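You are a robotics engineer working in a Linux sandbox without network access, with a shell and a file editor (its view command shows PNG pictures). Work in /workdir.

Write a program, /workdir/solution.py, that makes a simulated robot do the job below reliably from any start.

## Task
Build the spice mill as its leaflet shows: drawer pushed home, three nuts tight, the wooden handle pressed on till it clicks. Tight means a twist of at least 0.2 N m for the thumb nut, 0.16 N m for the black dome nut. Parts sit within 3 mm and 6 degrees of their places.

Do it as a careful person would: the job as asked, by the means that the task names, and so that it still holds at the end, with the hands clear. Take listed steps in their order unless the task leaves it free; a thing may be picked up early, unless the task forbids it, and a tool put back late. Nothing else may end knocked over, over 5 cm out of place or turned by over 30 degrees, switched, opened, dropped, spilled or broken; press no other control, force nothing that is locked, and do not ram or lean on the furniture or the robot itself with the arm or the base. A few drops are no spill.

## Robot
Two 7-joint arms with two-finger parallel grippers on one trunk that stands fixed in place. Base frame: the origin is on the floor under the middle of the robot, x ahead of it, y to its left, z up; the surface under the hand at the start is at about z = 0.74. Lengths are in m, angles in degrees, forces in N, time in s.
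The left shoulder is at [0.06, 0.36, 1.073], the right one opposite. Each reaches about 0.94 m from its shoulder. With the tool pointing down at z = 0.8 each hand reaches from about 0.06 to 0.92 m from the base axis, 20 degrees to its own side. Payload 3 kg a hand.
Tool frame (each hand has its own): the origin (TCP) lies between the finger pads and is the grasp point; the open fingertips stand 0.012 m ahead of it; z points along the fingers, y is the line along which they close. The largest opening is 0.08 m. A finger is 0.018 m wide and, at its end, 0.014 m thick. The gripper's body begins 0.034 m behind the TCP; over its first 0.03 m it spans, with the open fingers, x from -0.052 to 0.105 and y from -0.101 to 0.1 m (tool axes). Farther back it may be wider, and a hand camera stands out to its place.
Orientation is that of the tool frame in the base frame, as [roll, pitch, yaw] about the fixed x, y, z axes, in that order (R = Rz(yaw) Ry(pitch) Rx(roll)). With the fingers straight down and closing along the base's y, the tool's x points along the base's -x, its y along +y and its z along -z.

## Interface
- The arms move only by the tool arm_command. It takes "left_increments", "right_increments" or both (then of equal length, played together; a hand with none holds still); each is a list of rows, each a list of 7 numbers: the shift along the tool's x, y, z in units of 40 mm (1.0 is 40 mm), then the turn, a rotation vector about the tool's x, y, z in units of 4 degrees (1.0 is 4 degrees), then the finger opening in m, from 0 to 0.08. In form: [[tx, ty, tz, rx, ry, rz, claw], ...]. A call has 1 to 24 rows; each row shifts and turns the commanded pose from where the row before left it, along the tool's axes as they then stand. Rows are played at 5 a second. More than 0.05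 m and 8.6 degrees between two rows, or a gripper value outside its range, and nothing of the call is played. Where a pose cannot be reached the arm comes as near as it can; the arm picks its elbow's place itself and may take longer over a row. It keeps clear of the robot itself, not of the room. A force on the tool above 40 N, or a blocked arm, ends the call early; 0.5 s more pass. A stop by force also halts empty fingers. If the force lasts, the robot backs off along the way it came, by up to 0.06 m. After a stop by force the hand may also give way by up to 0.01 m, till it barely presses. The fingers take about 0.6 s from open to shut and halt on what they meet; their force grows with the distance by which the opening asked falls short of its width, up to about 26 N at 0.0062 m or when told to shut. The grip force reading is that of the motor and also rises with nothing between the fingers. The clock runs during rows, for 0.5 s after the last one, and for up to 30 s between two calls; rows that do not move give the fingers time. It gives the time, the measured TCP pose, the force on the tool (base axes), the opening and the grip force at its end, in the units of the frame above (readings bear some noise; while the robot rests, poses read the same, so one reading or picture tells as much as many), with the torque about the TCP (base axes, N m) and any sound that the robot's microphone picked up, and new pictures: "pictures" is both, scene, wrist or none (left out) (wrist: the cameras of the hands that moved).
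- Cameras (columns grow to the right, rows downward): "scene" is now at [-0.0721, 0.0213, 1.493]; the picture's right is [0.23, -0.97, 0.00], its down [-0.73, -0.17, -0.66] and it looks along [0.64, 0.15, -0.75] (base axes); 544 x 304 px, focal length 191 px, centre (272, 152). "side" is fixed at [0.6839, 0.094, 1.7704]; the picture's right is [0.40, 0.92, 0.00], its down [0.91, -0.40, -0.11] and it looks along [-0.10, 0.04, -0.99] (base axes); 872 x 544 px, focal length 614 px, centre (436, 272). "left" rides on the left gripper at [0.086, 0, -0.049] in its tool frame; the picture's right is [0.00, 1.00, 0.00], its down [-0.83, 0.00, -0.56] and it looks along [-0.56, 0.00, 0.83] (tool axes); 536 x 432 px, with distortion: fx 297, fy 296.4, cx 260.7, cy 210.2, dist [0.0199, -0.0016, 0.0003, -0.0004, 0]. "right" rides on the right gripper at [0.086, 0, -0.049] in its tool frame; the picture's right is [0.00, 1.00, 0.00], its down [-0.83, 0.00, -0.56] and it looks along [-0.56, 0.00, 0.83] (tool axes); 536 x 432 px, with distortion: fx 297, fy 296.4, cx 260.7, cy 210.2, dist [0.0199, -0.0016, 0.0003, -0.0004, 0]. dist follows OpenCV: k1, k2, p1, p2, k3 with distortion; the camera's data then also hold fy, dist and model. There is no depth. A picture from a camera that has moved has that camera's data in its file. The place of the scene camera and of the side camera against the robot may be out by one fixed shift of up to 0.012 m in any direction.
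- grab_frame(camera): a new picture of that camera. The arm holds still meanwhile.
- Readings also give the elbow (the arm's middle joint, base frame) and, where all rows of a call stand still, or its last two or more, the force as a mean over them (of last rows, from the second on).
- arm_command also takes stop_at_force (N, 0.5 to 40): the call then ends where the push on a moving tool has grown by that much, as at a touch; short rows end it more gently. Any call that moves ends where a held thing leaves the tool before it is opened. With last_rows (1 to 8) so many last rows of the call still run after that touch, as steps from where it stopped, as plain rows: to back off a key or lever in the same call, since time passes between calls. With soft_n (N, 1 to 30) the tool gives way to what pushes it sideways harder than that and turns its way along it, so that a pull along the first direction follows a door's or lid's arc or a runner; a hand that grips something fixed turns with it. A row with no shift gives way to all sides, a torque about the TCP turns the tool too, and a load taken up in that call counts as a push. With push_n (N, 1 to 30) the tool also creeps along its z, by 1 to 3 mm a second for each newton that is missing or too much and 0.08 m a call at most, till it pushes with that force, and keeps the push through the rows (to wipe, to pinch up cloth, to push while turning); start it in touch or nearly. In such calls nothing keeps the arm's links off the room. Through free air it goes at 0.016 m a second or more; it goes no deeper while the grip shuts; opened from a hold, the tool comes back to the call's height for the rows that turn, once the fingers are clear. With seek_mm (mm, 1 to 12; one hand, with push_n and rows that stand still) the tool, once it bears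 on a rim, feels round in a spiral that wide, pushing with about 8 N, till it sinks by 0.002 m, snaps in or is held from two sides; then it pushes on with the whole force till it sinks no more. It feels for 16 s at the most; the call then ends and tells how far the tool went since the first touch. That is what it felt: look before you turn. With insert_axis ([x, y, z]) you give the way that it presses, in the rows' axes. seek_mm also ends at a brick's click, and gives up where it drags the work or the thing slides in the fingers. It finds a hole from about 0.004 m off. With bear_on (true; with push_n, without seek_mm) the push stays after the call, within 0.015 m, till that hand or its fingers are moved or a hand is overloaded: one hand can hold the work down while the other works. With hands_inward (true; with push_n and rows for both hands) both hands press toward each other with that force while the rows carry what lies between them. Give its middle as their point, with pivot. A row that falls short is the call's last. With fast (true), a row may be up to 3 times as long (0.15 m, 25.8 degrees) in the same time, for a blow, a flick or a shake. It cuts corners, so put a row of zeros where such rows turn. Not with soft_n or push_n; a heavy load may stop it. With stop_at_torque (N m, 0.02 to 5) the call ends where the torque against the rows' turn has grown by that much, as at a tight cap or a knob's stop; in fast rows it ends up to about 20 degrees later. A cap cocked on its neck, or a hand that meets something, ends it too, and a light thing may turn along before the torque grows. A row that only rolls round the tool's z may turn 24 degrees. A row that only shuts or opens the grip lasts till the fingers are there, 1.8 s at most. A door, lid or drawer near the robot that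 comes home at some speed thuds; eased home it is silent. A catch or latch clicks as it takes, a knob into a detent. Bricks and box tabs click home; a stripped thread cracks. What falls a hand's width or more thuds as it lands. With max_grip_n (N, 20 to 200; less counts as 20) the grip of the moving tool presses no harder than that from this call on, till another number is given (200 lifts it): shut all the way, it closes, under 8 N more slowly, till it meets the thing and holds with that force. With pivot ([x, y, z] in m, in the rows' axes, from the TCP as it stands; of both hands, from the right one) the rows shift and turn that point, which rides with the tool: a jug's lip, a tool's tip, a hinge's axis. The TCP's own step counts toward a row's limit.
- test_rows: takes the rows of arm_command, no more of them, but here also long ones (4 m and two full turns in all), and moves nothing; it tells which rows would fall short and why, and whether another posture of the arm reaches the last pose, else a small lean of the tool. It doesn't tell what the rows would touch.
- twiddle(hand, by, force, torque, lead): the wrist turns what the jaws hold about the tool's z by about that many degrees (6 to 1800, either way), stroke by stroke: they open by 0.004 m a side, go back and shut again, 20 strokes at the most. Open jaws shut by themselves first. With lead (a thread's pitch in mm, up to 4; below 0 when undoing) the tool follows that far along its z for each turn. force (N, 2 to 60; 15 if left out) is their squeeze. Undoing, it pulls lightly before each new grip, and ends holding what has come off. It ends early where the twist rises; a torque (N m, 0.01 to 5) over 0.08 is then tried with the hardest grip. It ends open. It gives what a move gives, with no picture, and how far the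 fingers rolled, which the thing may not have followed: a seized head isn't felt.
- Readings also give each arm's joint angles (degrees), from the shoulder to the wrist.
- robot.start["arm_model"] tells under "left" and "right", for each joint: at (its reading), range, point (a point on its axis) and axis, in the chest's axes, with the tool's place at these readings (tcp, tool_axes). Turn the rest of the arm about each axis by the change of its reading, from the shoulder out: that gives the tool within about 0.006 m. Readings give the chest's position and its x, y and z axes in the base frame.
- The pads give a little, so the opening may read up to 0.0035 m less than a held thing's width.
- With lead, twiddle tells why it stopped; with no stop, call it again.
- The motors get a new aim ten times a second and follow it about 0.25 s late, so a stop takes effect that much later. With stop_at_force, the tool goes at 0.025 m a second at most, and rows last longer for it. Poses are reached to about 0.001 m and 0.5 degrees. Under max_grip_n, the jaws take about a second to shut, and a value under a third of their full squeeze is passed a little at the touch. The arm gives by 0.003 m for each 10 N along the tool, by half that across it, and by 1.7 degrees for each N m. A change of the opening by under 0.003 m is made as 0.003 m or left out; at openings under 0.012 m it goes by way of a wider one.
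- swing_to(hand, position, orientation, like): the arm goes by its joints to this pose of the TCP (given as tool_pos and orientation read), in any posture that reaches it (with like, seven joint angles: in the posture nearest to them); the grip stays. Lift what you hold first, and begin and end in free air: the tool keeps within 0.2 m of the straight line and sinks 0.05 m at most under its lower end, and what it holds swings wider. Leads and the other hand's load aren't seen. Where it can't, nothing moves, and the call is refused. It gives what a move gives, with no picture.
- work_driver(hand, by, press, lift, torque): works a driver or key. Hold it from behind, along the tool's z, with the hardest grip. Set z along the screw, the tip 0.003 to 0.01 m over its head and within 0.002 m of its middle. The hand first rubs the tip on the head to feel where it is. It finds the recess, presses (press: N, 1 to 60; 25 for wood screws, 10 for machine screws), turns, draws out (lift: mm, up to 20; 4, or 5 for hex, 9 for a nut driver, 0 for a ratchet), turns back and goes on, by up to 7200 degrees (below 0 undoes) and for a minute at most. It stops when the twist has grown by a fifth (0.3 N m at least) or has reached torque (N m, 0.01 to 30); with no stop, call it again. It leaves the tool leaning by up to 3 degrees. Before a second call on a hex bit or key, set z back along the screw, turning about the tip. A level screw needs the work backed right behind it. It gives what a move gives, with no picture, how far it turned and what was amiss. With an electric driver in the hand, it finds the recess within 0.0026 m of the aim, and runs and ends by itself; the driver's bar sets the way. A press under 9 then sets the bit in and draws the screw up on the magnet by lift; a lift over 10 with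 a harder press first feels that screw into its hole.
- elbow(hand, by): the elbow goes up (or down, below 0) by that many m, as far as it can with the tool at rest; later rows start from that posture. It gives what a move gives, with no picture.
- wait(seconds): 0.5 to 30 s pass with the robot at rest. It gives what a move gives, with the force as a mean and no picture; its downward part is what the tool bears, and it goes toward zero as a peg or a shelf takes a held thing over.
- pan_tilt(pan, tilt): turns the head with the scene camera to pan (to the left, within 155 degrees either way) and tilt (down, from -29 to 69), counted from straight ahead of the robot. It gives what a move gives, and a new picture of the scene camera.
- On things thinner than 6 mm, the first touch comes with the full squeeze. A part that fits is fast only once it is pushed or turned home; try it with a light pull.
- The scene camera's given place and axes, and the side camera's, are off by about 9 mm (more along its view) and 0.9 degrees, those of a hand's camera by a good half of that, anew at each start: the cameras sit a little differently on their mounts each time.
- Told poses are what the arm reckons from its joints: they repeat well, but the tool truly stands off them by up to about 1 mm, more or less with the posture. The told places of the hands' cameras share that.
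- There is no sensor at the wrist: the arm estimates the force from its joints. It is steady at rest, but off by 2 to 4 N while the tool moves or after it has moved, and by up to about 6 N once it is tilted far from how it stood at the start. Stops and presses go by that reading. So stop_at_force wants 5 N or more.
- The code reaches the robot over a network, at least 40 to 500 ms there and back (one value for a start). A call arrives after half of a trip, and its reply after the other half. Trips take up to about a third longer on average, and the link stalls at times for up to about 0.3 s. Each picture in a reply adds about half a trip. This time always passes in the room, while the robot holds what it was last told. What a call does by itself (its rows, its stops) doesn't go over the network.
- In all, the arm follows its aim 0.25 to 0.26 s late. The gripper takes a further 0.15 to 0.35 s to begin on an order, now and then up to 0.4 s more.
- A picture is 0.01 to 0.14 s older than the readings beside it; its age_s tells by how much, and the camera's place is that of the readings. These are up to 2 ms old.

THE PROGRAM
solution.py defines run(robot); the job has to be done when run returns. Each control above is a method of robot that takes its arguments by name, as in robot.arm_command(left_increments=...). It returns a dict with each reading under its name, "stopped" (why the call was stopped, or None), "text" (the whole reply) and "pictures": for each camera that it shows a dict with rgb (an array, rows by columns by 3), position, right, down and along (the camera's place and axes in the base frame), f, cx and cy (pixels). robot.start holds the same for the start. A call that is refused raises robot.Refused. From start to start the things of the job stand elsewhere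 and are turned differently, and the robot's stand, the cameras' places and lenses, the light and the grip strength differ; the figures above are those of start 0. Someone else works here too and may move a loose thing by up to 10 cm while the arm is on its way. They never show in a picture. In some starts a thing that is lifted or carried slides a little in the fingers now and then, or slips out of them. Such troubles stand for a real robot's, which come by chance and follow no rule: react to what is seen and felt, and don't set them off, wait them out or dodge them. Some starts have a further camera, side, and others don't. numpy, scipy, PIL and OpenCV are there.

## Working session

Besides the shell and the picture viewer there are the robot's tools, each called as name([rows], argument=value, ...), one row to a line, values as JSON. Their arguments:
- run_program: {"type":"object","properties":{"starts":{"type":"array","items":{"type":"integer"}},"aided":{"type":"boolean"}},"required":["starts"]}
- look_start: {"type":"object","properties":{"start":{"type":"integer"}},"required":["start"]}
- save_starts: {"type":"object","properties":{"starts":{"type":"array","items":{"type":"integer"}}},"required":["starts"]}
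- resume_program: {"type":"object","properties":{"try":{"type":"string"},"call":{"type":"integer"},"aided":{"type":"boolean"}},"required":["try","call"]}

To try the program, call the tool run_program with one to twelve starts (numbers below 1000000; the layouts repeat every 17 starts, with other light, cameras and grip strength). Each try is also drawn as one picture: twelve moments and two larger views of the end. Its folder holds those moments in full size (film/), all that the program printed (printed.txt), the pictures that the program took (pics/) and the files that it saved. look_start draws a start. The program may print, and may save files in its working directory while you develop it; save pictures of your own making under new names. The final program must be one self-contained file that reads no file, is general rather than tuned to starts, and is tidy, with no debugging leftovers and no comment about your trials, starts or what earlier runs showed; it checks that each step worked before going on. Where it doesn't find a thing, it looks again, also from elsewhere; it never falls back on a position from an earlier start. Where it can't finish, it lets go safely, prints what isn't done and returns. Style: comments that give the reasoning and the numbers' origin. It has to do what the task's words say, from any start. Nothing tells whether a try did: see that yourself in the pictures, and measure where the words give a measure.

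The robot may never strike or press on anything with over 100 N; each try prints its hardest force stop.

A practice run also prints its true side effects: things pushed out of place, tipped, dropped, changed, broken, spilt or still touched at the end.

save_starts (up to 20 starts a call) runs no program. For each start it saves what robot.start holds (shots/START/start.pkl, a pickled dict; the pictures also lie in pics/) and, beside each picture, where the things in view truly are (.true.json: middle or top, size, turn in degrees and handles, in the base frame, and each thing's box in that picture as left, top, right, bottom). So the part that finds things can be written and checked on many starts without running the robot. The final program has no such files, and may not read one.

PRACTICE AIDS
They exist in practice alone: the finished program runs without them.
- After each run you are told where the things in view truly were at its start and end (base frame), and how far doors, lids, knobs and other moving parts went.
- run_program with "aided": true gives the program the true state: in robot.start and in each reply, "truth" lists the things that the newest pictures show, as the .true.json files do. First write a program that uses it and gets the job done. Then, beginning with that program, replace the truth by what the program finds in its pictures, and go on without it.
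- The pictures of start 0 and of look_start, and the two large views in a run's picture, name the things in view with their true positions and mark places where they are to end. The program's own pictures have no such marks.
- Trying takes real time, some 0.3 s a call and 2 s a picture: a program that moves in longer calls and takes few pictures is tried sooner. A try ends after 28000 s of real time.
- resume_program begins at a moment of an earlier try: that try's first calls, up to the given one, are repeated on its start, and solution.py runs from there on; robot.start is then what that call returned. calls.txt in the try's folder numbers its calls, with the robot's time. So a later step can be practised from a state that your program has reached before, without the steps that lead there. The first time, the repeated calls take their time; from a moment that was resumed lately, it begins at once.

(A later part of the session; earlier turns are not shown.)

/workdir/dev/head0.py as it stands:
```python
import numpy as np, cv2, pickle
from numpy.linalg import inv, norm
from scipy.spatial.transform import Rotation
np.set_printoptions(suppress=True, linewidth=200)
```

```bash
cd /workdir && cat src/d_parts.py src/e_view.py
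```

```text
# ---------------------------------------------------------------------------
# The kit.  Sizes were measured in close pictures of the parts.  Each origin
# is the middle of the underside; the case's +x is its open end.
# ---------------------------------------------------------------------------

CASE = Shape([Box((-78, 78), (-55, 55), (0, 12), "black"), Box((-72, 72), (-47.5, 47.5), (12, 50), "walnut"),
              Box((-78, 78), (-55, 55), (50, 64), "walnut")]
             + [Lathe([(0, 64), (6, 64), (6, 105), (3, 105), (3, 125), (0, 125)], "steel", mm(x)) for x in (-64, 64)],
             [Box((-40, 90), (-28, 28), (12, 50)), rod(23.4, 56, 64), rod(4.3, 50, 56)], step=3)
DRAWER = Shape([Box((-63.5, 38), (-27.5, 27.5), (0, 35.5), "wood"), Box((38, 44.4), (-27.5, 27.5), (0, 35.5), "walnut"),
                Lathe([(0, 44.4), (4, 44.4), (4, 55.5), (8.5, 55.5), (8.5, 64.5), (0, 64.5)], "brass",
                      mm(z=17.7) @ ry(90))],
               [Box((-60, 34.5), (-24, 24), (3, 35.5))], step=3)
RING = Shape([tube(17, 23, 0, 22, "iron")])
SPINDLE = Shape([Lathe([(0, 0), (4, 0), (4, 5), (15.5, 5), (7, 25), (0, 25)], "iron"), rod(4, 25, 81, "steel"),
                 Box((-3, 3), (-3, 3), (81, 92), "steel"), rod(3, 92, 105, "steel")])
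HOPPER = Shape([Lathe([(23.5, 0), (29, 0), (29, 14), (46, 38), (46, 40), (43, 40), (22, 15), (22, 13)], "copper")], step=3)
BAR = Shape([Box((-76, 76), (-11, 11), (0, 8), "black")], [rod(4.6, 0, 8), rod(3.9, 0, 8, at=mm(-64)), rod(3.9, 0, 8, at=mm(64))])
NUT = Shape([Lathe([(3.3, 0), (8.8, 0), (8.8, 4), (13.3, 4), (13.3, 15), (3.3, 15)], "brass")])
WASHER = Shape([tube(4.4, 13, 0, 4, "white")])
COLLAR = Shape([tube(4.4, 12.3, 0, 14.5, None), tube(4.4, 12.3, 14.5, 15, "steel")])
CRANK = Shape([Box((-12, 12), (-12, 12), (0, 10), "red"), Box((12, 91), (-7, 7), (0, 4), "red"), rod(3, 4, 22, "steel", mm(83.5))],
              [Box((-3.4, 3.4), (-3.4, 3.4), (0, 10))])
DOME = Shape([Lathe([(3, 0), (12.7, 0), (12.7, 12), (11.5, 16.5), (9.5, 18.5), (6.5, 20.5), (3.5, 21.6), (0, 22), (0, 15), (3, 15)], "black")])
HANDLE = Shape([Lathe([(2.8, 0), (9, 0), (9, 18.5), (14, 22.65), (14, 31), (13.4, 33), (12.3, 34.5), (10.5, 35.5), (0, 36), (0, 20), (2.8, 20)], "wood")])
REST = Shape([Box((-35, -25), (-80, 80), (0, 14), "wood"), Box((25, 35), (-80, 80), (0, 14), "wood"), Box((-25, 25), (-7, 7), (0, 7), "wood")], step=3)
HOLDER = Shape([Box((-25, 25), (-25, 25), (0, 18), "wood")], [rod(5, 0, 18)], step=3)


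def lying(shape, height, roll=0.0, pitch=0.0):
    """The pose of a shape that is rolled and pitched, with its middle so many mm above the table."""
    return mm(z=height) @ ry(pitch) @ rx(roll) @ shift(*-shape.middle)


class Kind:
    """`period` is the turn after which a part looks the same (0 if it is round), `rests` are the ways it may
    lie about, and `doubt` is how far it may be from the nearest of them, in mm and degrees."""

    def __init__(self, name, shape, period, rests=(np.eye(4),), doubt=(2, 2, 0.5, 0, 0, 3), count=1):
        self.name, self.shape, self.period, self.doubt, self.count = name, shape, period, doubt, count
        self.rests = [shift(*-apply(rest, shape.middle[None])[0, :2]) @ rest for rest in rests]


class Thing:
    def __init__(self, kind, pose):
        self.kind, self.name, self.shape, self.pose = kind, kind.name, kind.shape, pose

    @property
    def middle(self):
        return apply(self.pose, self.shape.middle[None])[0]


ON_RAILS = np.eye(4), mm(z=14)
KINDS = {kind.name: kind for kind in (
    Kind("case", CASE, 180),
    Kind("hopper", HOPPER, 0),
    Kind("drawer", DRAWER, 360),
    Kind("bar", BAR, 180, ON_RAILS),
    Kind("crank", CRANK, 360, [lying(CRANK, *way) for way in (
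        (11,), (26,), (21, 0, 11), (15, 38), (15, -38), (22, 38, -8), (22, -38, -8))], (2, 2, 3, 8, 6, 4)),
    Kind("washer", WASHER, 0, ON_RAILS),
    Kind("ring", RING, 0),
    Kind("nut", NUT, 0, count=2),
    Kind("spindle", SPINDLE, 0),
    Kind("dome", DOME, 0),
    Kind("collar", COLLAR, 0),
    Kind("rest", REST, 180),
    Kind("holder", HOLDER, 90),
    Kind("handle", HANDLE, 0, [lying(HANDLE, 12.7, 0, 77.55)], (2, 2, 0.5, 0, 0, 8)),
)}
# ---------------------------------------------------------------------------
# Pictures.
# ---------------------------------------------------------------------------

def blur(picture, sigma):
    return cv2.GaussianBlur(picture, (0, 0), sigma)


def sample(picture, pixels, method=cv2.INTER_LINEAR):
    if not pixels.size:
        return np.zeros(pixels.shape[:-1] + picture.shape[2:])
    return cv2.remap(picture, pixels.astype(np.float32), None, method)


def likeness(colour, mean, spread):
    """From 0 to 1: how much a colour is that of a material rather than the table's."""
    own, table = (1 / (1 + (((colour - np.float32(m)) / np.float32(s)) ** 2).sum(-1) ** 2 / 25)
                  for m, s in ((mean, spread), BARE))
    return own * own / (own + table)


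def doubled(normals):
    x, y = np.moveaxis(normals, -1, 0)
    return np.stack([x * x - y * y, 2 * x * y], -1)


SURVEYED = (0.15, -0.6), (1.05, 0.75)   # corners of what the arms can reach and see


class Grid:
    """Square cells on the table, rows along x and columns along y."""

    def __init__(self, low, high, cell):
        self.low, self.cell = np.array(low, float), cell
        self.shape = tuple(int(n) for n in np.ceil((np.array(high) - low) / cell))

    def index(self, points):
        cells = np.rint((points[..., :2] - self.low) / self.cell).astype(np.intp)
        return np.clip(cells[..., 0], 0, self.shape[0] - 1), np.clip(cells[..., 1], 0, self.shape[1] - 1)

    def points(self, rows, columns, z=TABLE):
        return np.stack(np.broadcast_arrays(self.low[0] + rows * self.cell, self.low[1] + columns * self.cell, z), -1)


class View:
    """A hand camera's picture, freed of distortion."""

    def __init__(self, picture, arm):
        axes = np.c_[picture["right"], picture["down"], picture["along"]]
        self.arm, self.told = arm, pose(picture["position"], Rotation.from_matrix(axes).as_matrix())
        # The told centre counts from the picture's corner, not from the first pixel's middle.
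        self.lens = np.array([[picture["f"], 0, picture["cx"] - 0.5],
                              [0, picture.get("fy", picture["f"]), picture["cy"] - 0.5], [0, 0, 1]])
        rgb = np.asarray(picture["rgb"], np.float32)
        maps = cv2.initUndistortRectifyMap(self.lens, np.array(picture.get("dist", [0] * 5), float), None,
                                           self.lens, rgb.shape[1::-1], cv2.CV_32FC1)
        self.rgb = np.maximum(cv2.remap(rgb, *maps, cv2.INTER_CUBIC, borderMode=cv2.BORDER_REPLICATE), 0)
        self.clear = cv2.remap(np.ones(rgb.shape[:2], np.uint8), *maps, cv2.INTER_NEAREST)
        for box in fingers(round(arm.opening / MM)).solids:
            corners = self.project(np.array(list(product(*zip(box.low, box.high)))), inv(CAMERA @ arm.mount))
            cv2.fillConvexPoly(self.clear, cv2.convexHull(np.rint(corners).astype(np.int32)), 0)
        self.clear = cv2.erode(self.clear, np.ones((7, 7)), borderValue=0)

    @property
    def pose(self):
        return self.told @ self.arm.mount

    @property
    def eye(self):
        return self.pose[:3, 3]

    @cached_property
    def log(self):
        """Logarithms of the brightness, of red to green and of blue to green."""
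        r, g, b = np.log(cv2.split(blur(self.rgb, 0.7) + 4))
        return np.dstack([(r + g + b) / 3, r - g, b - g])

    @cached_property
    def colour(self):
        """The same against the table's, which takes out exposure, colour cast and shade."""
        colour = self.log - np.float32([0, *self.arm.cast])
        wood = norm(colour[..., 1:], axis=2) < 0.07
        colour[..., 0] -= np.median(colour[..., 0][wood] if wood.mean() > 0.02 else colour[..., 0])
        # Shade is lit by the table, so it is the warmer the darker it is.
        return colour + colour[..., :1] * np.float32([0, 0.14, -0.17])

    @cached_property
    def bare(self):
        """Pixels that have about the table's colour, in light or shade."""
        light, red, blue = cv2.split(blur(self.colour, 2))
        return self.clear & (light > -1.5) & (np.hypot(red, 0.6 * blue) < 0.055 + 0.06 * np.clip(-light, 0, 1))

    @cached_property
    def ridges(self):
        """Edges as vectors of twice their normal's angle, about 1 long for faint and strong ones alike."""
        r, g, b = cv2.split(self.rgb / np.exp(np.float32([self.arm.cast[0], 0, self.arm.cast[1]])))
        light, xx, yy, xy = blur((r + g + b) / 3, 0.9), 0, 0, 0
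        # Grain and shadows change the brightness alone, so a change of colour counts for more.
        for channel, least in (light, 0.015), (blur(r - g, 1.3), 0.003), (blur(b - g, 1.3), 0.005):
            dx, dy = (cv2.Sobel(channel, -1, a, 1 - a, scale=1 / 8) for a in (1, 0))
            noise = 2 * np.median(dx * dx + dy * dy) + (least * light) ** 2
            xx, yy, xy = xx + dx * dx / noise, yy + dy * dy / noise, xy + dx * dy / noise
        return np.dstack([xx - yy, 2 * xy]) / (1.5 * blur(xx + yy, 2) + 3)[..., None]

    def shows(self, points):
        return sample(self.clear, self.project(points)[None], cv2.INTER_NEAREST)[0] > 0

    def project(self, points, into=None):
        p = apply(inv(self.pose) if into is None else into, points) @ self.lens.T
        return p[..., :2] / np.maximum(p[..., 2:], 1e-3)

    def from_above(self, picture, grid, z=TABLE):
        """The picture as it falls on a level plane."""
        plane = np.array([[0, grid.cell, grid.low[0]], [grid.cell, 0, grid.low[1]], [0, 0, z], [0, 0, 1]])
        return cv2.warpPerspective(picture, self.lens @ inv(self.pose)[:3] @ plane, grid.shape[::-1],
                                   flags=cv2.INTER_LINEAR | cv2.WARP_INVERSE_MAP)


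def calibrate(arm, views):
    """Finds how the camera sits on the hand: only then does the table's grain coincide in all views."""
    arm.cast = np.median([view.log[..., 1:] for view in views], (0, 1, 2))
    for cell, sigma in (6, 5), (4, 2.5), (2, 1), (2, 0.7):
        grid = Grid(*SURVEYED, cell * MM)
        light = [view.colour[..., 0] for view in views]
        grain = [np.tanh((blur(each, sigma) - blur(each, 3 * sigma)) / 0.15) for each in light]
        seen = np.array([view.from_above(cv2.erode(view.bare, np.ones((9, 9))), grid) for view in views], "f")
        seen *= seen.sum(0) > 1

        def misfit(mount):
            arm.mount = mount
            maps = np.array([view.from_above(each, grid) for view, each in zip(views, grain)])
            return seen * (maps - (seen * maps).sum(0) / np.maximum(seen.sum(0), 1))

        for _ in range(4):
            mount, steps = arm.mount, np.diag([0.5, 0.5, 0.5, 1.5, 1.5, 1.5]) * sigma * MM
            error = misfit(mount)
            # Patches that disagree are things of the table's colour standing on it.
            unrest = blur((error ** 2).sum(0), 3) / (blur(seen.sum(0), 3) + 1e-6)
            weight = (seen / (1 + (unrest / np.median(unrest[seen.any(0)])) ** 2))[seen > 0]
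            slopes = np.array([(misfit(mount @ twist(d)) - misfit(mount @ twist(-d)))[seen > 0] / 2 for d in steps])
            change = np.linalg.solve(slopes * weight @ slopes.T + 1e-6 * np.eye(6), -slopes * weight @ error[seen > 0])
            arm.mount = mount @ twist(change @ steps)
```

```bash
cd /workdir && cat src/e_wfit.py src/e_xfind.py
```

```text
# ---------------------------------------------------------------------------
# Measuring: a thing's pose is changed until its edges lie on the pictures'.
# ---------------------------------------------------------------------------

def hidden(points, eye, things):
    """Which of the points the things hide from the eye."""
    covered = np.zeros(len(points), bool)
    for thing in things:
        p, e = np.split(apply(inv(thing.pose), np.vstack([points, eye])), [-1])
        way = unit(e - p) + 1e-9
        a, b = (thing.shape.low - p) / way, (thing.shape.high - p) / way
        enter, leave = np.maximum(np.minimum(a, b).max(1), 0.8 * MM), np.maximum(a, b).min(1)
        k = (enter < leave) & ~covered
        if k.any():
            depth = enter[k, None] + (leave - enter)[k, None] * np.linspace(0, 1, 32) ** 1.5
            covered[k] = (thing.shape.distance(p[k, None] + depth[..., None] * way[k, None], 0.1 * MM) < -0.03 * MM).any(1)
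    return covered


def edges_toward(thing, eye):
    """The thing's sharp edges and the rims of its curved faces: points, and steps along them."""
    curved = thing.shape.curved
    sight = unit(apply(inv(thing.pose), eye[None]) - curved[:, :3])
    along = np.cross(sight, curved[:, 3:])
    rim = np.abs((sight * curved[:, 3:]).sum(1)) < np.radians(3) * norm(along, axis=1)
    rows = np.vstack([thing.shape.edges, np.c_[curved[rim, :3], unit(along[rim])]])
    return np.c_[apply(thing.pose, rows[:, :3]), rows[:, 3:] @ thing.pose[:3, :3].T * thing.shape.step]


def skin_toward(thing, eye):
    """Points of the faces that are turned to the eye, and their colours' numbers."""
    skin = thing.shape.skin
    points = apply(thing.pose, skin[:, :3])
    facing = (unit(eye - points) * (skin[:, 3:6] @ thing.pose[:3, :3].T)).sum(1) > 0.4
    facing &= skin[:, 6] < len(COLOURS)
    return points[facing], skin[facing, 6].astype(int)


class Outline:
    """The edges of some things that a view should show."""

    def __init__(self, things, view, others):
        rows = np.vstack([edges_toward(thing, view.eye) for thing in things])
        rows = rows[view.shows(rows[:, :3])]
        rows = rows[~hidden(rows[:, :3], view.eye, [*things, *others])]
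        along = view.project(rows[:, :3] + rows[:, 3:]) - view.project(rows[:, :3])
        self.view, self.points, self.normals = view, rows[:, :3], unit(along[:, ::-1] * [1, -1])
        self.weights = np.minimum(norm(along, axis=1), 4)   # the pixels that each point stands for

    def strength(self, pixels, k=slice(None)):
        return (sample(self.view.ridges, pixels, cv2.INTER_CUBIC) * doubled(self.normals[k])).sum(-1)

    def support(self, changes):
        """The length of edge in the picture that each change of pose would explain."""
        every = 1 + len(self.points) // 150
        k = slice(None, None, every)
        return every * np.clip(self.strength(self.view.project(apply(changes, self.points[k])), k), 0, 1) @ self.weights[k]

    def offsets(self, pixels, reach):
        """How far along each normal the picture's edge lies, and how clear it is."""
        steps = np.arange(-reach, reach + 0.1, 0.25)[:, None]
        strength = self.strength(pixels + steps[..., None] * self.normals)
        best = np.argmax(strength * np.exp(-0.5 * (steps / reach) ** 2), 0)
        peak = np.take_along_axis(strength, best[None], 0)[0]
        return steps[best, 0], np.clip(peak - 0.15, 0, 0.7) * (np.abs(steps[best, 0]) < reach)


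SCATTER = np.vstack([np.zeros(6), np.random.default_rng(0).normal(size=(299, 6))])


def fit(things, views, doubt, others=(), axes=np.eye(3)):
    """Moves the things as one onto their edges.  `doubt` is how far off they
    may be along and about the axes, in mm and degrees."""
    frame = pose(apply(things[0].pose, things[0].shape.middle[None])[0], axes)
    scale = np.r_[np.multiply(doubt[:3], MM), np.radians(doubt[3:])]
    poses, x = [thing.pose for thing in things], np.zeros(6)

    def change(x):
        return frame @ twist(x * scale) @ inv(frame)

    def outlines():
        for thing, T in zip(things, poses):
            thing.pose = change(x) @ T
        return [each for each in (Outline(things, view, others) for view in views) if len(each.points)], inv(change(x))

    seen, undo = outlines()
    if not seen:
        return
    length = sum(each.weights.sum() for each in seen)
    for breadth in 1, 0.4, 0.15:
        trials = x + breadth * SCATTER
        merit = sum(each.support(change(trials) @ undo) for each in seen) / length - 0.004 * (trials ** 2).sum(1)
        x = trials[np.argmax(merit)]
    seen, undo = outlines()
    for reach in 3, 2.5, 2, 1.5, 1.5:
        normal, pull = np.eye(6), -x
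        nudged = change(x + np.vstack([np.zeros(6), 0.01 * np.eye(6)])) @ undo
        for each in seen:
            pixels = each.view.project(apply(nudged, each.points))
            slopes = ((pixels[1:] - pixels[0]) * each.normals).sum(-1) / 0.01
            offset, clarity = each.offsets(pixels[0], reach)
            # About ten pixels of an edge make one measurement that is good to a pixel.
            weight = each.weights * clarity / 5 / (1 + (2 * offset / reach) ** 2)
            normal, pull = normal + slopes * weight @ slopes.T, pull + slopes * weight @ offset
        x = x + np.linalg.solve(normal, pull)
    for thing, T in zip(things, poses):
        thing.pose = change(x) @ T


def evidence(thing, views, others=()):
    """From 0 to 1: how well the views bear out the thing's edges and each of its colours."""
    edge, length, alike, count = 0, 0, np.zeros(len(COLOURS)), np.zeros(len(COLOURS))
    for view in views:
        outline = Outline([thing], view, others)
        edge, length = edge + outline.support(np.eye(4)[None])[0], length + outline.weights.sum()
        points, colours = skin_toward(thing, view.eye)
        seen = view.shows(points) & ~hidden(points, view.eye, [thing, *others])
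        means, spreads = np.array(list(COLOURS.values()))[colours[seen]].swapaxes(0, 1)
        np.add.at(alike, colours[seen], likeness(sample(view.colour, view.project(points[seen])[None])[0], means, spreads))
        np.add.at(count, colours[seen], 1)
    weight = np.minimum(count, 30)   # a small knob tells as much as a long wall
    return edge / (length + 30) * (weight @ (alike / np.maximum(count, 1))) / (weight.sum() + 1)
# ---------------------------------------------------------------------------
# Finding.  The views are laid over each other on level planes; a thing's edges
# and colours coincide only on the plane at their own height.
# ---------------------------------------------------------------------------

def some(rows, number):
    return np.random.default_rng(0).permutation(rows)[:number]


def disc(radius):
    return (np.hypot(*np.ogrid[-int(radius):int(radius) + 1, -int(radius):int(radius) + 1]) <= radius).astype(np.uint8)


def heights(things, grid):
    """How far the things rise above the table in each cell."""
    top = np.zeros(grid.shape, np.float32)
    for thing in things:
        points = apply(thing.pose, thing.shape.dust)
        np.maximum.at(top, grid.index(points), (points[:, 2] - TABLE).astype(np.float32))
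    return top


def overlap(a, b, depth=2 * MM):
    """Whether two things cannot both be where they are thought to be."""
    if norm(a.middle - b.middle) > a.shape.radius + b.shape.radius:
        return False
    small, large = sorted((a, b), key=lambda thing: thing.shape.radius)
    points = apply(inv(large.pose) @ small.pose, small.shape.skin[:, :3])
    return (large.shape.distance(points, MM) < -depth).mean() > 0.05


def nearest_views(views, thing, number=5):
    views = [view for view in views if view.shows(thing.middle[None])[0]]
    return sorted(views, key=lambda view: norm(view.eye - thing.middle))[:number]


def template(kind, rest):
    """What shows of a part from above: its edges, its colours and a ring of table round it."""
    thing, eye = Thing(kind, rest), np.array([0, 0, 5.0])
    edges, (skin, colours) = edges_toward(thing, eye), skin_toward(thing, eye)
    edges = edges[(np.abs(unit(edges[:, 3:])[:, 2]) < 0.5) & ~hidden(edges[:, :3], eye, [thing])]
    skin = np.c_[skin, colours][~hidden(skin, eye, [thing])]
    ring = np.mgrid[-0.1:0.1:4 * MM, -0.1:0.1:4 * MM, :1].reshape(3, -1).T
    gap = norm(ring[:, None, :2] - apply(rest, kind.shape.skin[:, :3])[:, :2], axis=2).min(1)
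    return (some(edges, 80), np.vstack([some(skin[skin[:, 3] == n], 24) for n in set(colours)]),
            some(ring[(gap > 7 * MM) & (gap < 16 * MM)], 32))


class Finder:
    LEVEL, WAYS, RIM = 4 * MM, 8, 56   # between planes; edge directions; cells round the grid

    def __init__(self, views, low, high):
        self.views, self.grid = views, Grid(low, high, 2 * MM)
        self.marks, self.layer, self.count = (lru_cache(None)(f) for f in (self.marks, self.layer, self.count))
        self.bare = self.total([view.bare for view in views], 0) > 0.25 * self.count(0)

    def marks(self, view, feature):
        """Where a view shows a material, or an edge whose normal has a certain direction on the table."""
        if feature in COLOURS:
            marks = likeness(view.colour, *COLOURS[feature])
        else:
            angle = 2 * np.radians(yaw_of(view.pose) - feature * 180 / self.WAYS)
            marks = np.clip(view.ridges @ np.float32([np.cos(angle), np.sin(angle)]), 0, 1)
        return (255 * marks * view.clear).astype(np.uint8)

    def total(self, pictures, level):
        return sum(view.from_above(picture, self.grid, TABLE + level * self.LEVEL).astype(np.float32)
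                   for view, picture in zip(self.views, pictures))

    def count(self, level):
        return self.total([view.clear for view in self.views], level) + 0.5

    def layer(self, level, feature):
        mean = self.total([self.marks(view, feature) for view in self.views], level) / self.count(level)
        return np.pad(mean.astype(np.uint16), self.RIM)

    def agreement(self, points, features, layer):
        """For each cell, the mean of the features at these points round it."""
        rows, columns = self.grid.shape
        total = np.zeros(self.grid.shape, np.uint16)
        cells = np.rint(points / [self.grid.cell, self.grid.cell, self.LEVEL]).astype(int) + [self.RIM, self.RIM, 0]
        for (i, j, level), feature in zip(cells, features):
            total += layer(level, feature)[i:i + rows, j:j + columns]
        return total.astype(np.float32) / (255 * len(points))

    def guesses(self, kind, rest, covered):
        """The likeliest poses of a part in one way of lying, each with its merit and the bareness round it."""
        edges, skin, ring = template(kind, rest)
        bare = np.pad(255 * np.uint16(self.bare | cv2.dilate(covered, disc(7))), self.RIM)
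        period = 360 if 1 < tilt_of(rest) < 179 else kind.period or 1
        best, best_yaw, best_alone = np.zeros((3, *self.grid.shape), np.float32)
        for yaw in np.arange(0, period, np.degrees(4 * MM / kind.shape.radius)):
            T, ways = rz(yaw), np.degrees(np.arctan2(edges[:, 4], edges[:, 3])) + yaw + 90
            # What looks like a part on the leaflet, the wall or another thing has no bare table round it.
            alone = np.clip(3 * self.agreement(apply(T, ring), ring, lambda *_: bare) - 1.25, 0.1, 1)
            merit = (alone * self.agreement(apply(T, edges[:, :3]), np.rint(ways * self.WAYS / 180) % self.WAYS, self.layer)
                     * self.agreement(apply(T, skin[:, :3]), [list(COLOURS)[int(n)] for n in skin[:, 3]], self.layer))
            better = merit > best
            best[better], best_yaw[better], best_alone[better] = merit[better], yaw, alone[better]
        best[cv2.dilate(covered, disc(2)) > 0] = 0
        for _ in range(16):
            i, j = np.unravel_index(np.argmax(best), best.shape)
            yield best[i, j], best_alone[i, j], Thing(kind, shift(*self.grid.points(i, j)) @ rz(best_yaw[i, j]) @ rest)
            cv2.circle(best, (int(j), int(i)), 6, 0, -1)

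    def find(self, kind, taken):
        """The best candidate that is none of the things taken, and how well the views bear it out."""
        covered = np.uint8(heights(taken, self.grid) > 0)
        guesses = sorted((guess for rest in kind.rests for guess in self.guesses(kind, rest, covered)), key=lambda g: -g[0])
        guesses = [(alone * evidence(thing, nearest_views(self.views, thing, 3), taken), alone, thing)
                   for merit, alone, thing in guesses[:24]
                   if merit > 0.4 * guesses[0][0] and not any(overlap(thing, other, 4 * MM) for other in taken)]
        found = []
        for _, alone, thing in sorted(guesses, key=lambda guess: -guess[0])[:3 + len(kind.rests)]:
            views = nearest_views(self.views, thing)
            fit([thing], views, kind.doubt, taken)
            if not any(overlap(thing, other) for other in taken):
                found.append(((alone * evidence(thing, views, taken), 1), 0, thing))
        return sorted(found, key=lambda each: -each[0][0])
```

```bash
cd /workdir && cat src/f_arm.py dev/lib.py dev/v7.py dev/t16.py
```

```text
# ---------------------------------------------------------------------------
# The arms.  Link lengths and joint ranges are those of robot.start["arm_model"].
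# ---------------------------------------------------------------------------

UPPER_ARM = np.array([0.0825, 0, 0.316])
FOREARM = np.array([-0.0825, 0, 0.384])
WRIST, HAND = 0.088, 0.207
JOINT_RANGE = np.array([[-164, 164], [-99, 99], [-164, 164], [6, 174], [-164, 164], [-33, 179], [-209, 119]])

# Balls (x, y, z, radius in mm) that cover the links, by the frame they ride on.
BALLS = {
    0: [(0, 0, 130, 65), (0, 0, 210, 65)],
    1: [(-82, 0, -60, 65), (0, -55, 0, 62), (0, 55, 0, 62)],
    2: [(-82, 0, 90, 62), (-82, 0, 170, 62)],
    3: [(0, 55, -160, 48), (0, 85, -110, 35), (0, 90, -60, 38), (0, 80, 0, 55)],
    4: [(0, 0, 0, 58), (-88, 0, -25, 55), (-88, 0, 25, 52)],
    5: [(0, 0, -135, 50), (0, -58, -120, 36), (0, 58, -120, 36)],
}
BALL_RADII = np.array([b[3] for balls in BALLS.values() for b in balls]) * MM
COMPASS = unit(np.array([d for d in product((-1, 0, 1), repeat=3) if np.abs(d).sum() in (1, 3)]))

# The gripper, from the task's figures and the hand cameras' view of the fingers.
PALM = Shape([Box((-28, 28), (-102, 102), (-100, -34)), Box((-52, -28), (-22, 22), (-100, -55)),
              Box((28, 68), (-12, 12), (-62, -34)), Box((68, 107), (-18, 18), (-72, -32))], step=6)
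PALM_POINTS = np.vstack([PALM.skin[:, :3], PALM.edges[::2, :3]])
FINGER = [((-9, 9), (0, 14), (-6, 12)), ((-10, 10), (7, 21), (-15, -6)),
          ((-10, 10), (12, 27), (-24, -15)), ((-10, 10), (18, 33), (-34, -24))]


@lru_cache(None)
def fingers(opening):
    """The shape of both fingers at an opening in whole mm."""
    return Shape([Box(x, sorted(side * (opening / 2 + np.array(y))), z)
                  for x, y, z in FINGER for side in (-1, 1)], step=5)


def finger_points(opening):
    return fingers(round(opening / MM)).edges[:, :3]


class Arm:
    def __init__(self, robot, side):
        self.robot, self.side, self.reading = robot, side, robot.start
        self.outward = 1 if side == "left" else -1
        # The left arm counts its odd joints the other way round.
        self.signs = np.where(np.arange(7) % 2, 1, -self.outward)
        self.shoulder = np.zeros(3)
        self.shoulder = self.tool[:3, 3] - self.frames(self.joints)[-1][:3, 3]
        self.claw = self.opening
        self.mount = np.eye(4)   # where the camera truly sits, against its told place
        self.table = TABLE       # the table's height as this arm reckons it

    @property
    def tool(self):
        rotation = Rotation.from_euler("xyz", self.reading[self.side + "_orientation"], degrees=True)
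        return pose(self.reading[self.side + "_tool_pos"], rotation.as_matrix())

    @property
    def joints(self):
        return np.array(self.reading[self.side + "_joint angles"])

    @property
    def opening(self):
        return self.reading[self.side + "_gripper_width"]

    def frames(self, joints):
        """Upper arm, elbow before and after its joint, wrist likewise, and tool."""
        q = joints * self.signs
        frames = [shift(*self.shoulder) @ rz(q[..., 0]) @ ry(q[..., 1])]
        frames.append(frames[-1] @ rz(q[..., 2]) @ shift(*UPPER_ARM))
        frames.append(frames[-1] @ ry(q[..., 3]))
        frames.append(frames[-1] @ shift(*FOREARM) @ rz(q[..., 4]))
        frames.append(frames[-1] @ ry(q[..., 5]))
        frames.append(frames[-1] @ shift(-WRIST) @ rz(q[..., 6]) @ shift(z=HAND))
        return frames

    def balls(self, joints):
        frames = self.frames(joints)
        return np.concatenate([apply(frames[k], np.array(b)[:, :3] * MM) for k, b in BALLS.items()], -2)

    def postures(self, tool):
        """All postures that reach a pose, in closed form for each angle of the last joint."""
        q7 = np.arange(*JOINT_RANGE[6], 2.0) * self.signs[6]
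        wrist = tool @ shift(z=-HAND) @ rz(-q7) @ shift(WRIST)
        reach = np.einsum("nji,nj->ni", wrist[:, :3, :3], wrist[:, :3, 3] - self.shoulder)
        a, b = norm(UPPER_ARM), norm(FOREARM)
        with np.errstate(invalid="ignore"):
            q4 = np.degrees(np.arccos(((reach ** 2).sum(1) - a * a - b * b) / (2 * a * b))
                            + np.arctan2(*UPPER_ARM[::2]) - np.arctan2(*FOREARM[::2]))
            along = (ry(-q4)[:, :3, :3] @ UPPER_ARM + FOREARM)[:, 2]
            half = np.degrees(np.arccos(along / np.hypot(reach[:, 0], reach[:, 2])))
        found = []
        for bend, flip in product((1, -1), repeat=2):
            q6 = np.degrees(np.arctan2(-reach[:, 0], reach[:, 2])) + bend * half
            x, y, _ = np.einsum("nij,nj->in", ry(q6)[:, :3, :3], reach)
            q5 = 180 - np.degrees(np.arctan2(y, x))
            R = wrist @ ry(-q6) @ rz(-q5) @ ry(-q4)
            q123 = np.degrees([np.arctan2(flip * R[:, 1, 2], flip * R[:, 0, 2]),
                               flip * np.arccos(np.clip(R[:, 2, 2], -1, 1)),
                               np.arctan2(flip * R[:, 2, 1], -flip * R[:, 2, 0])])
            found.append(np.c_[q123.T, q4, q5, q6, q7] * self.signs)
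        middle = JOINT_RANGE.mean(1)
        q = middle + wrap(np.vstack(found) - middle)
        # Rows need some play at each joint; at 26 degrees the elbow is straight.
        return q[(self.play(q) > 6).all(1) & (q[:, 3] > 42)]

    @staticmethod
    def play(joints):
        return np.minimum(joints - JOINT_RANGE[:, 0], JOINT_RANGE[:, 1] - joints)

    def strain(self, joints):
        """Small for an upright elbow that is well bent, and joints far from their ends."""
        ease = ((joints[..., [0, 2, 4]] / [90, 45, 140]) ** 2).sum(-1)
        cramp = (np.maximum(0, 1 - self.play(joints) / 25) ** 2).sum(-1)
        return ease + 2 * cramp + np.maximum(0, (70 - joints[..., 3]) / 20) ** 2

    def call(self, control, **arguments):
        self.reading = getattr(self.robot, control)(**arguments)
        return self.reading["stopped"]

    def swing(self, joints, tool):
        angles = Rotation.from_matrix(tool[:3, :3]).as_euler("xyz", degrees=True)
        try:
            stopped = self.call("swing_to", hand=self.side, position=tool[:3, 3].tolist(),
                                orientation=angles.tolist(), like=joints.tolist())
        except self.robot.Refused as refusal:
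            stopped = refusal
        if stopped:
            raise Trouble(f"the {self.side} arm's swing ended early: {stopped}")

    def rows(self, poses, **options):
        """Plays the steps from pose to pose; returns why they stopped, if they did."""
        steps = [inv(a) @ b for a, b in zip(poses, poses[1:])]
        rows = [[*(s[:3, 3] / 0.04).tolist(), *(np.degrees(rotvec(s)) / 4).tolist(), self.claw] for s in steps]
        for first in range(0, len(rows), 24):
            if self.call("arm_command", **{self.side + "_increments": rows[first:first + 24]}, **options):
                break
        return self.reading["stopped"]

    def line(self, goal, step=15 * MM, **options):
        start = self.tool
        count = 1 + int(max(norm(goal[:3, 3] - start[:3, 3]) / step, angle_of(inv(start) @ goal) / 5))
        return self.rows([between(start, goal, k / count) for k in range(count + 1)] + [goal], **options)

    def move(self, goal, step=15 * MM):
        """A straight move through free air."""
        if self.line(goal, step):
            raise Trouble(f"the {self.side} arm's move ended early: {self.reading['stopped']}")

    def feel(self, goal, step=2 * MM, force=6):
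        """A slow move that ends at a touch; returns how far short of the goal it ended."""
        stopped = self.line(goal, step, stop_at_force=force)
        if stopped and "held thing" in stopped:
            raise Trouble(f"the part left the {self.side} hand")
        return norm(goal[:3, 3] - self.tool[:3, 3])

    def grip(self, opening):
        self.claw = float(np.clip(opening, 0, 0.08))
        self.rows([np.eye(4)] * 2)
        return self.opening

    def look(self):
        return View(self.robot.grab_frame(camera=self.side)["pictures"][self.side], self)


import glob,json,time,sys,os,pickle
from u import ld,montage,truth,start,offset
for f in sorted(glob.glob('/workdir/src/*.py')):
    if os.path.basename(f)[0] in globals().get('ONLY','abcdefgh'): exec(compile(open(f).read(),f,'exec'))
CAMERA = mm(86, 0, -49) @ ry(-34.1) @ rz(90)
RUNS={int(r.split('start')[1]):r for r in glob.glob('/workdir/runs/02[01]_*')}
class FA:
    def __init__(s,side): s.side=side; s.mount=np.eye(4); s.opening=.08; s.wood=np.zeros(3)
def pic(f):
    p=json.load(open(f[:-4]+'.json')); p['rgb']=cv2.imread(f)[...,::-1].copy(); return p
def survey(s,cal=True):
    out={}
    for h in('left','right'):
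        a=FA(h); fn=f'/tmp/mount_{s}_{h}.npy'
        if cal and os.path.exists(fn): a.mount=np.load(fn)
        out[h]=(a,[View(pic(f),a) for f in sorted(glob.glob(RUNS[s]+f'/pics/*_{h}.png'))[1:9]])
        a.cast=np.median([v.log[::4,::4,1:] for v in out[h][1]],(0,1,2))
    return out
VERB=False
class Th:
    def __init__(s,name,shape,pose): s.name,s.shape,s.pose=name,shape,pose
SH={'mill case':CASE,'mill drawer':DRAWER,'grinding ring':RING,'mill spindle':SPINDLE,'copper hopper':HOPPER,'bridge bar':BAR,'nylon washer':WASHER,'steel collar':COLLAR,'red crank':CRANK,'thumb nut':NUT,'black dome nut':DOME,'wooden crank handle':HANDLE,'mill parts rest':REST,'spindle holder':HOLDER}
def truths(s):
    out=[]
    for t in truth(s):
        if t['name'] in SH:
            sh=SH[t['name']]; out.append(Th(t['name'],sh,shift(*t['centre'])@rz(t['yaw'])@shift(*-sh.middle))); out[-1].t=t
    return out
def overlay(v,things,others=(),size=300,gain=1.5):
    o=Outline(things,v,others)
    if len(o.points)<3: return np.zeros((size,size,3),np.uint8)
    uv=v.project(o.points); c=(uv.min(0)+uv.max(0))/2; S=size/(np.ptp(uv,axis=0).max()*1.1+14)
    M=np.array([[S,0,size/2-S*c[0]],[0,S,size/2-S*c[1]]]); im=np.clip(cv2.warpAffine(v.rgb,M,(size,size),flags=cv2.INTER_CUBIC)*gain,0,255).astype(np.uint8)
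    for p in uv@M[:,:2].T+M[:,2]: cv2.circle(im,tuple(np.round(p*16).astype(int)),12,(0,255,255),-1,shift=4)
    return im
def nearest(V,t,n=4):
    c=apply(t.pose,t.shape.middle[None]); return sorted([v for v in V if v.shows(c)[0]],key=lambda v:norm(v.eye-c[0]))[:n]
NM={'case':'mill case','drawer':'mill drawer','ring':'grinding ring','spindle':'mill spindle','hopper':'copper hopper','bar':'bridge bar','washer':'nylon washer','collar':'steel collar','crank':'red crank','nut':'thumb nut','dome':'black dome nut','handle':'wooden crank handle','rest':'mill parts rest','holder':'spindle holder'}
def off(s,t):
    d=[norm(np.array(x['centre'])-t.middle)*1e3 for x in truth(s) if x['name']==NM[t.name]]; return min(d) if d else -1
exec(open('lib.py').read())
res={}
for s in sorted(RUNS):
    V=[v for a,vs in survey(s).values() for v in vs]; t0=time.time(); F=Finder(V,(.22,-.35),(1.,.7)); taken=[]
    for k in KINDS.values():
        for n in range(k.count):
            f=F.find(k,taken) or [((0,0),0,Thing(k,np.eye(4)))]; t=f[0][2]; taken+=[t]*int(f[0][0][0]>.2); d=off(s,t)
            oth=[x for x in f if (off(s,x[2]) if d>=0 else norm(x[2].middle-t.middle)*1e3)>8]
            res.setdefault(k.name+str(n),[]).append(f'{f[0][0][0]*f[0][0][1]*100:2.0f}/{(oth[0][0][0]*oth[0][0][1]*100 if oth else 0):2.0f}'+('!' if d>6 else '~' if d>2.5 else ' '))
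    print(s,round(time.time()-t0),end='; '); pickle.dump([(t.name,t.pose) for t in taken],open(f'/tmp/found{s}.pkl','wb'))
print()
for k,r in res.items(): print(f'{k:9}',' '.join(r))
CAMERA = mm(86, 0, -49) @ ry(-34.1)
def view_pose(eye, lean, heading):
    return shift(*eye) @ rz(heading) @ ry(-lean) @ DOWN @ inv(CAMERA)
SURVEY=[(.34,.31,8,15),(.44,.31,12,25),(.54,.31,14,25),(.65,.31,22,15),(.63,.13,24,-45),(.55,.11,18,-90),(.46,.11,18,-125),(.42,.13,15,-60)]
def run(robot):
    arms=[Arm(robot,s) for s in('left','right')]
    def go(a,T):
        q=a.postures(T); q=q[np.argmin(a.strain(q)+((q-a.joints)**2).sum(1)/100**2)]; a.swing(q,T)
    park=lambda a: go(a,shift(.3,.36*a.outward,1.15)@DOWN)
    park(arms[1])
    for a in arms:
        for x,y,l,h in SURVEY:
            go(a,view_pose((x,y*a.outward,1.11),l,h*a.outward)); robot.grab_frame(camera=a.side)
        park(a)
```

View /workdir/start0/pics/000_side.png

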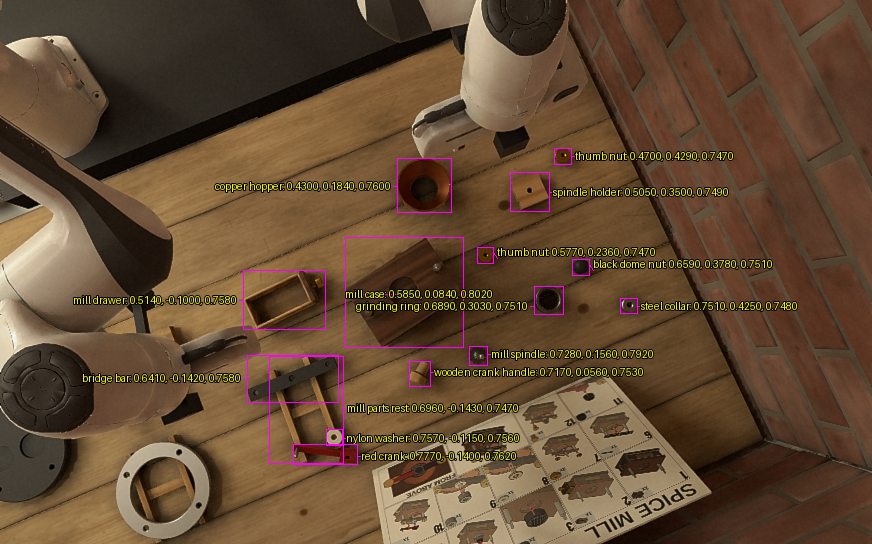

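```bash
cd /workdir && cat dev/u.py dev/h1.py dev/mk.sh; ls runs; ls runs/021_start0 runs/021_start0/pics runs/021_start0/film; cat runs/021_start0/calls.txt | head -20; python3 -c "
import json;print(json.dumps(json.load(open('shots/0/pics/000_side.true.json')))[:3000])" ; ls shots/0 shots/0/pics
```

```text
import numpy as np, pickle, cv2, json
def ray(pic,u,v):
    x=(u-pic['cx'])/pic['f']; y=(v-pic['cy'])/pic.get('fy',pic['f'])
    if 'dist' in pic:
        K=np.array([[pic['f'],0,pic['cx']],[0,pic['fy'],pic['cy']],[0,0,1]])
        x,y=cv2.undistortPoints(np.array([[[u,v]]],float),K,np.array(pic['dist'],float)).ravel()
    return np.array(pic['right'])*x+np.array(pic['down'])*y+np.array(pic['along'])
def onz(pic,u,v,z):
    d=ray(pic,u,v); p=np.array(pic['position']); return p+d*(z-p[2])/d[2]
def start(s): return pickle.load(open(f'/workdir/shots/{s}/start.pkl','rb'))
def montage(ims, path, cols=3, gain=1.0):
    h=max(i.shape[0] for i in ims); w=max(i.shape[1] for i in ims)
    rows=(len(ims)+cols-1)//cols
    M=np.zeros((rows*h,cols*w,3),np.uint8)
    for k,i in enumerate(ims):
        if i.ndim==2: i=np.dstack([i]*3)
        M[(k//cols)*h:(k//cols)*h+i.shape[0],(k%cols)*w:(k%cols)*w+i.shape[1]]=np.clip(i*float(gain),0,255)
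    cv2.imwrite(path,M[...,::-1])
def ld(p): return pickle.load(open(p,'rb'))
def truth(s): return json.load(open(f'/workdir/shots/{s}/pics/000_side.true.json'))['things']
def offset(s):
    b=[t for t in truth(s) if t['name']=='brass post']; b=max(b,key=lambda t:t['centre'][1])
    return np.array(b['centre'][:2])-[0.5,-0.319]
TRU={}
def show(b,*names,cam='side'):
    r=b.r.grab_frame(camera=cam)
    for t in r['truth']:
        TRU.setdefault(t['name'],t); 
        if t['name']!='thumb nut': TRU[t['name']]=t
    C=P('mill case')
    for t in r['truth']:
        if t['name'] in names: print('   TRUE',t['name'],t['centre'],t['yaw'],t['tilt'],'in case',np.round(apply(inv(C),np.array([t['centre']]))[0]*1e3,1))
    return r
def P(name):
    t=TRU[name]; return shift(*t['centre'][:2],t['foot_top_z'][0])@rz(t['yaw'])
def mm(x=0,y=0,z=0): return shift(x/1e3,y/1e3,z/1e3)
def pick(b,h,G,w,up=.06,lift=.12):
    b.swing(h,shift(z=up+.05)@G); b.grip(h,w); b.line(h,G@shift(z=-.02)); b.line(h,G,step=.006,hold=2,stop_at_force=8); b.grip(h,0); b.line(h,shift(z=lift)@G)
def still(b,h,n=1,**kw):
    b.last=L=b.r.arm_command(**{h+'_increments':[[0]*6+[b.claw[h]]]*n},**kw)
    print('still',L[h+'_tool_pos'],L[h+'_contact_force'],L[h+'_ft_torque'],L[h+'_gripper_width'],L['stopped'],'|',extra(L))
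def extra(L):
    return ' / '.join(l for l in L['text'].split('\n') if not l.startswith(('left_','right_','chest','head','t:','left joints','right joints','stops so far')))[:400]
_line=B2.line
def line(s,h,T,claw=None,step=.02,ang=6,hold=0,**kw):
    A=s.T(h); n=int(max(1,np.ceil(norm(T[:3,3]-A[:3,3])/step),np.ceil(angle_of(inv(A)@T)/ang)))
    if claw is not None: s.claw[h]=claw
    Q=[between(A,T,i/n) for i in range(n+1)]+[T]*hold
    rows=[list((inv(a)@b)[:3,3]/.04)+list(np.degrees(rotvec(inv(a)@b))/4)+[s.claw[h]] for a,b in zip(Q,Q[1:])]
    for i in range(0,len(rows),24):
        s.last=s.r.arm_command(**{h+'_increments':rows[i:i+24]},**kw)
        if s.last['stopped']: break
    E=s.T(h)[:3,3]-T[:3,3]; L=s.last
    if kw or L['stopped']: print('line',np.round(E*1e3,1),L[h+'_contact_force'],L[h+'_ft_torque'],L[h+'_gripper_width'],'|',extra(L))
    return L
B2.line=line
def swing(s,h,T):
    q=best(h,T)
    s.last=s.r.swing_to(hand=h,position=list(T[:3,3]),orientation=list(Rotation.from_matrix(T[:3,:3]).as_euler('xyz',degrees=True)),like=list(q))
    if s.last['stopped']: print('swing',s.last['stopped'])
B2.swing=swing
PARK={'left':shift(.35,.38,1.15)@DOWN,'right':shift(.35,-.4,1.15)@DOWN}
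def tw(b,h,**kw):
    b.last=L=b.r.twiddle(hand=h,**kw); b.claw[h]=L[h+'_gripper_width']
    print('twiddle',kw,L['t'],L[h+'_tool_pos'],L[h+'_orientation'],L[h+'_gripper_width'],'|',extra(L))
class Spy:
    def __init__(s,r): s.r=r; s.start=r.start; s.seen=set(r.start); s.n=0
    def __getattr__(s,k):
        def f(**kw):
            L=getattr(s.r,k)(**kw); s.n+=1
            for key in L:
                if key not in s.seen and not key.startswith('stopped'): print('NEWKEY',s.n,k,key,L[key] if key!='truth' else ''); s.seen.add(key)
            for l in L['text'].split('\n'):
                if any(w in l for w in('click','sound','heard','thud','crack')): print('SOUND',s.n,k,l)
            return L
        return f
#!/bin/sh
cd /workdir/dev; cat head0.py ../src/b_geom.py kin0.py h1.py $1 > ../solution.py
002_start3
003_start0
004_start4
005_start4
006_start4
007_start0
007_start1
007_start10
007_start2
007_start3
007_start5
007_start6
007_start7
007_start8
007_start9
008_start4
009_start4
010_start4
011_start4
012_start4
013_start4
014_start4
015_start4
016_start4
017_start4
018_start4
019_start4
020_start2
021_start0
021_start10
021_start11
021_start14
021_start15
021_start16
021_start3
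021_start7
021_start9
runs/021_start0:
calls.txt
film
film.png
pics
printed.txt
solution.py

runs/021_start0/film:
00_0s.png
01_6s.png
02_6s.png
03_12s.png
04_19s.png
05_25s.png
06_25s.png
07_30s.png
08_36s.png
09_41s.png
10_41s.png
11_44s.png

runs/021_start0/pics:
000_left.json
000_left.png
000_right.json
000_right.png
000_scene.json
000_scene.png
000_side.json
000_side.png
003_left.json
003_left.png
006_left.json
006_left.png
008_left.json
008_left.png
010_left.json
010_left.png
013_left.json
013_left.png
015_left.json
015_left.png
017_left.json
017_left.png
020_left.json
020_left.png
024_right.json
024_right.png
026_right.json
026_right.png
028_right.json
028_right.png
031_right.json
031_right.png
033_right.json
033_right.png
036_right.json
036_right.png
038_right.json
038_right.png
040_right.json
040_right.png
1 2.7 s swing_to
2 4.3 s swing_to
3 4.5 s grab_frame
4 6.0 s swing_to
5 6.3 s grab_frame
6 8.0 s swing_to
7 8.2 s grab_frame
8 10.1 s swing_to
9 10.4 s grab_frame
10 12.3 s swing_to
11 12.5 s grab_frame
12 14.5 s swing_to
13 14.8 s grab_frame
14 16.7 s swing_to
15 17.0 s grab_frame
16 19.3 s swing_to
17 19.5 s grab_frame
18 22.4 s swing_to
19 24.6 s swing_to
20 24.9 s grab_frame
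{"time_s": 0.0, "things": [{"name": "mill case", "centre": [0.585, 0.084, 0.802], "size": [0.156, 0.11, 0.125], "yaw": -80.0, "tilt": 0, "foot_top_z": [0.74, 0.865], "box": [345, 237, 463, 347]}, {"name": "mill drawer", "centre": [0.514, -0.1, 0.758], "size": [0.129, 0.056, 0.036], "yaw": 93.0, "tilt": 0, "foot_top_z": [0.74, 0.776], "box": [243, 270, 325, 329]}, {"name": "grinding ring", "centre": [0.689, 0.303, 0.751], "size": [0.046, 0.046, 0.022], "yaw": -73.0, "tilt": 0, "foot_top_z": [0.74, 0.762], "box": [534, 286, 563, 314]}, {"name": "mill spindle", "centre": [0.728, 0.156, 0.792], "size": [0.031, 0.031, 0.105], "yaw": 79.0, "tilt": 0, "foot_top_z": [0.74, 0.845], "box": [469, 346, 487, 365]}, {"name": "copper hopper", "centre": [0.43, 0.184, 0.76], "size": [0.092, 0.09, 0.04], "yaw": 43.0, "tilt": 0, "foot_top_z": [0.74, 0.78], "box": [397, 158, 451, 212]}, {"name": "bridge bar", "centre": [0.641, -0.142, 0.758], "size": [0.152, 0.022, 0.008], "yaw": -91.0, "tilt": 0, "foot_top_z": [0.754, 0.762], "box": [247, 355, 338, 402]}, {"name": "nylon washer", "centre": [0.757, -0.115, 0.756], "size": [0.026, 0.026, 0.004], "yaw": -91.0, "tilt": 0, "foot_top_z": [0.754, 0.758], "box": [326, 429, 342, 445]}, {"name": "steel collar", "centre": [0.751, 0.425, 0.748], "size": [0.025, 0.025, 0.016], "yaw": -64.0, "tilt": 0, "foot_top_z": [0.74, 0.756], "box": [620, 298, 637, 313]}, {"name": "red crank", "centre": [0.777, -0.14, 0.762], "size": [0.103, 0.024, 0.022], "yaw": -122.0, "tilt": 37, "foot_top_z": [0.74, 0.785], "box": [293, 444, 357, 464]}, {"name": "thumb nut", "centre": [0.577, 0.236, 0.747], "size": [0.027, 0.027, 0.015], "yaw": 72.0, "tilt": 0, "foot_top_z": [0.74, 0.755], "box": [477, 247, 493, 263]}, {"name": "thumb nut", "centre": [0.47, 0.429, 0.747], "size":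 [0.027, 0.027, 0.015], "yaw": -26.0, "tilt": 0, "foot_top_z": [0.74, 0.755], "box": [554, 148, 571, 164]}, {"name": "black dome nut", "centre": [0.659, 0.378, 0.751], "size": [0.026, 0.026, 0.022], "yaw": -41.0, "tilt": 0, "foot_top_z": [0.74, 0.762], "box": [572, 259, 589, 275]}, {"name": "wooden crank handle", "centre": [0.717, 0.056, 0.753], "size": [0.028, 0.028, 0.036], "yaw": 128.0, "tilt": 78, "foot_top_z": [0.735, 0.77], "box": [409, 361, 430, 386]}, {"name": "brass post", "centre": [0.5, -0.319, 0.787], "size": [0.014, 0.014, 0.073], "yaw": -90.0, "tilt": 0, "foot_top_z": [0.75, 0.823]}, {"name": "mill parts rest", "centre": [0.696, -0.143, 0.747], "size": [0.07, 0.16, 0.014], "yaw": -91.0, "tilt": 0, "foot_top_z": [0.74, 0.754], "box": [269, 356, 343, 463]}, {"name": "spindle holder", "centre": [0.505, 0.35, 0.749], "size": [0.05, 0.05, 0.018], "yaw": -90.0, "tilt": 0, "foot_top_z": [0.74, 0.758], "box": [510, 172, 549, 211]}]}
shots/0:
pics
start.pkl

shots/0/pics:
000_left.json
000_left.png
000_left.true.json
000_right.json
000_right.png
000_right.true.json
000_scene.json
000_scene.png
000_scene.true.json
000_side.json
000_side.png
000_side.true.json
```

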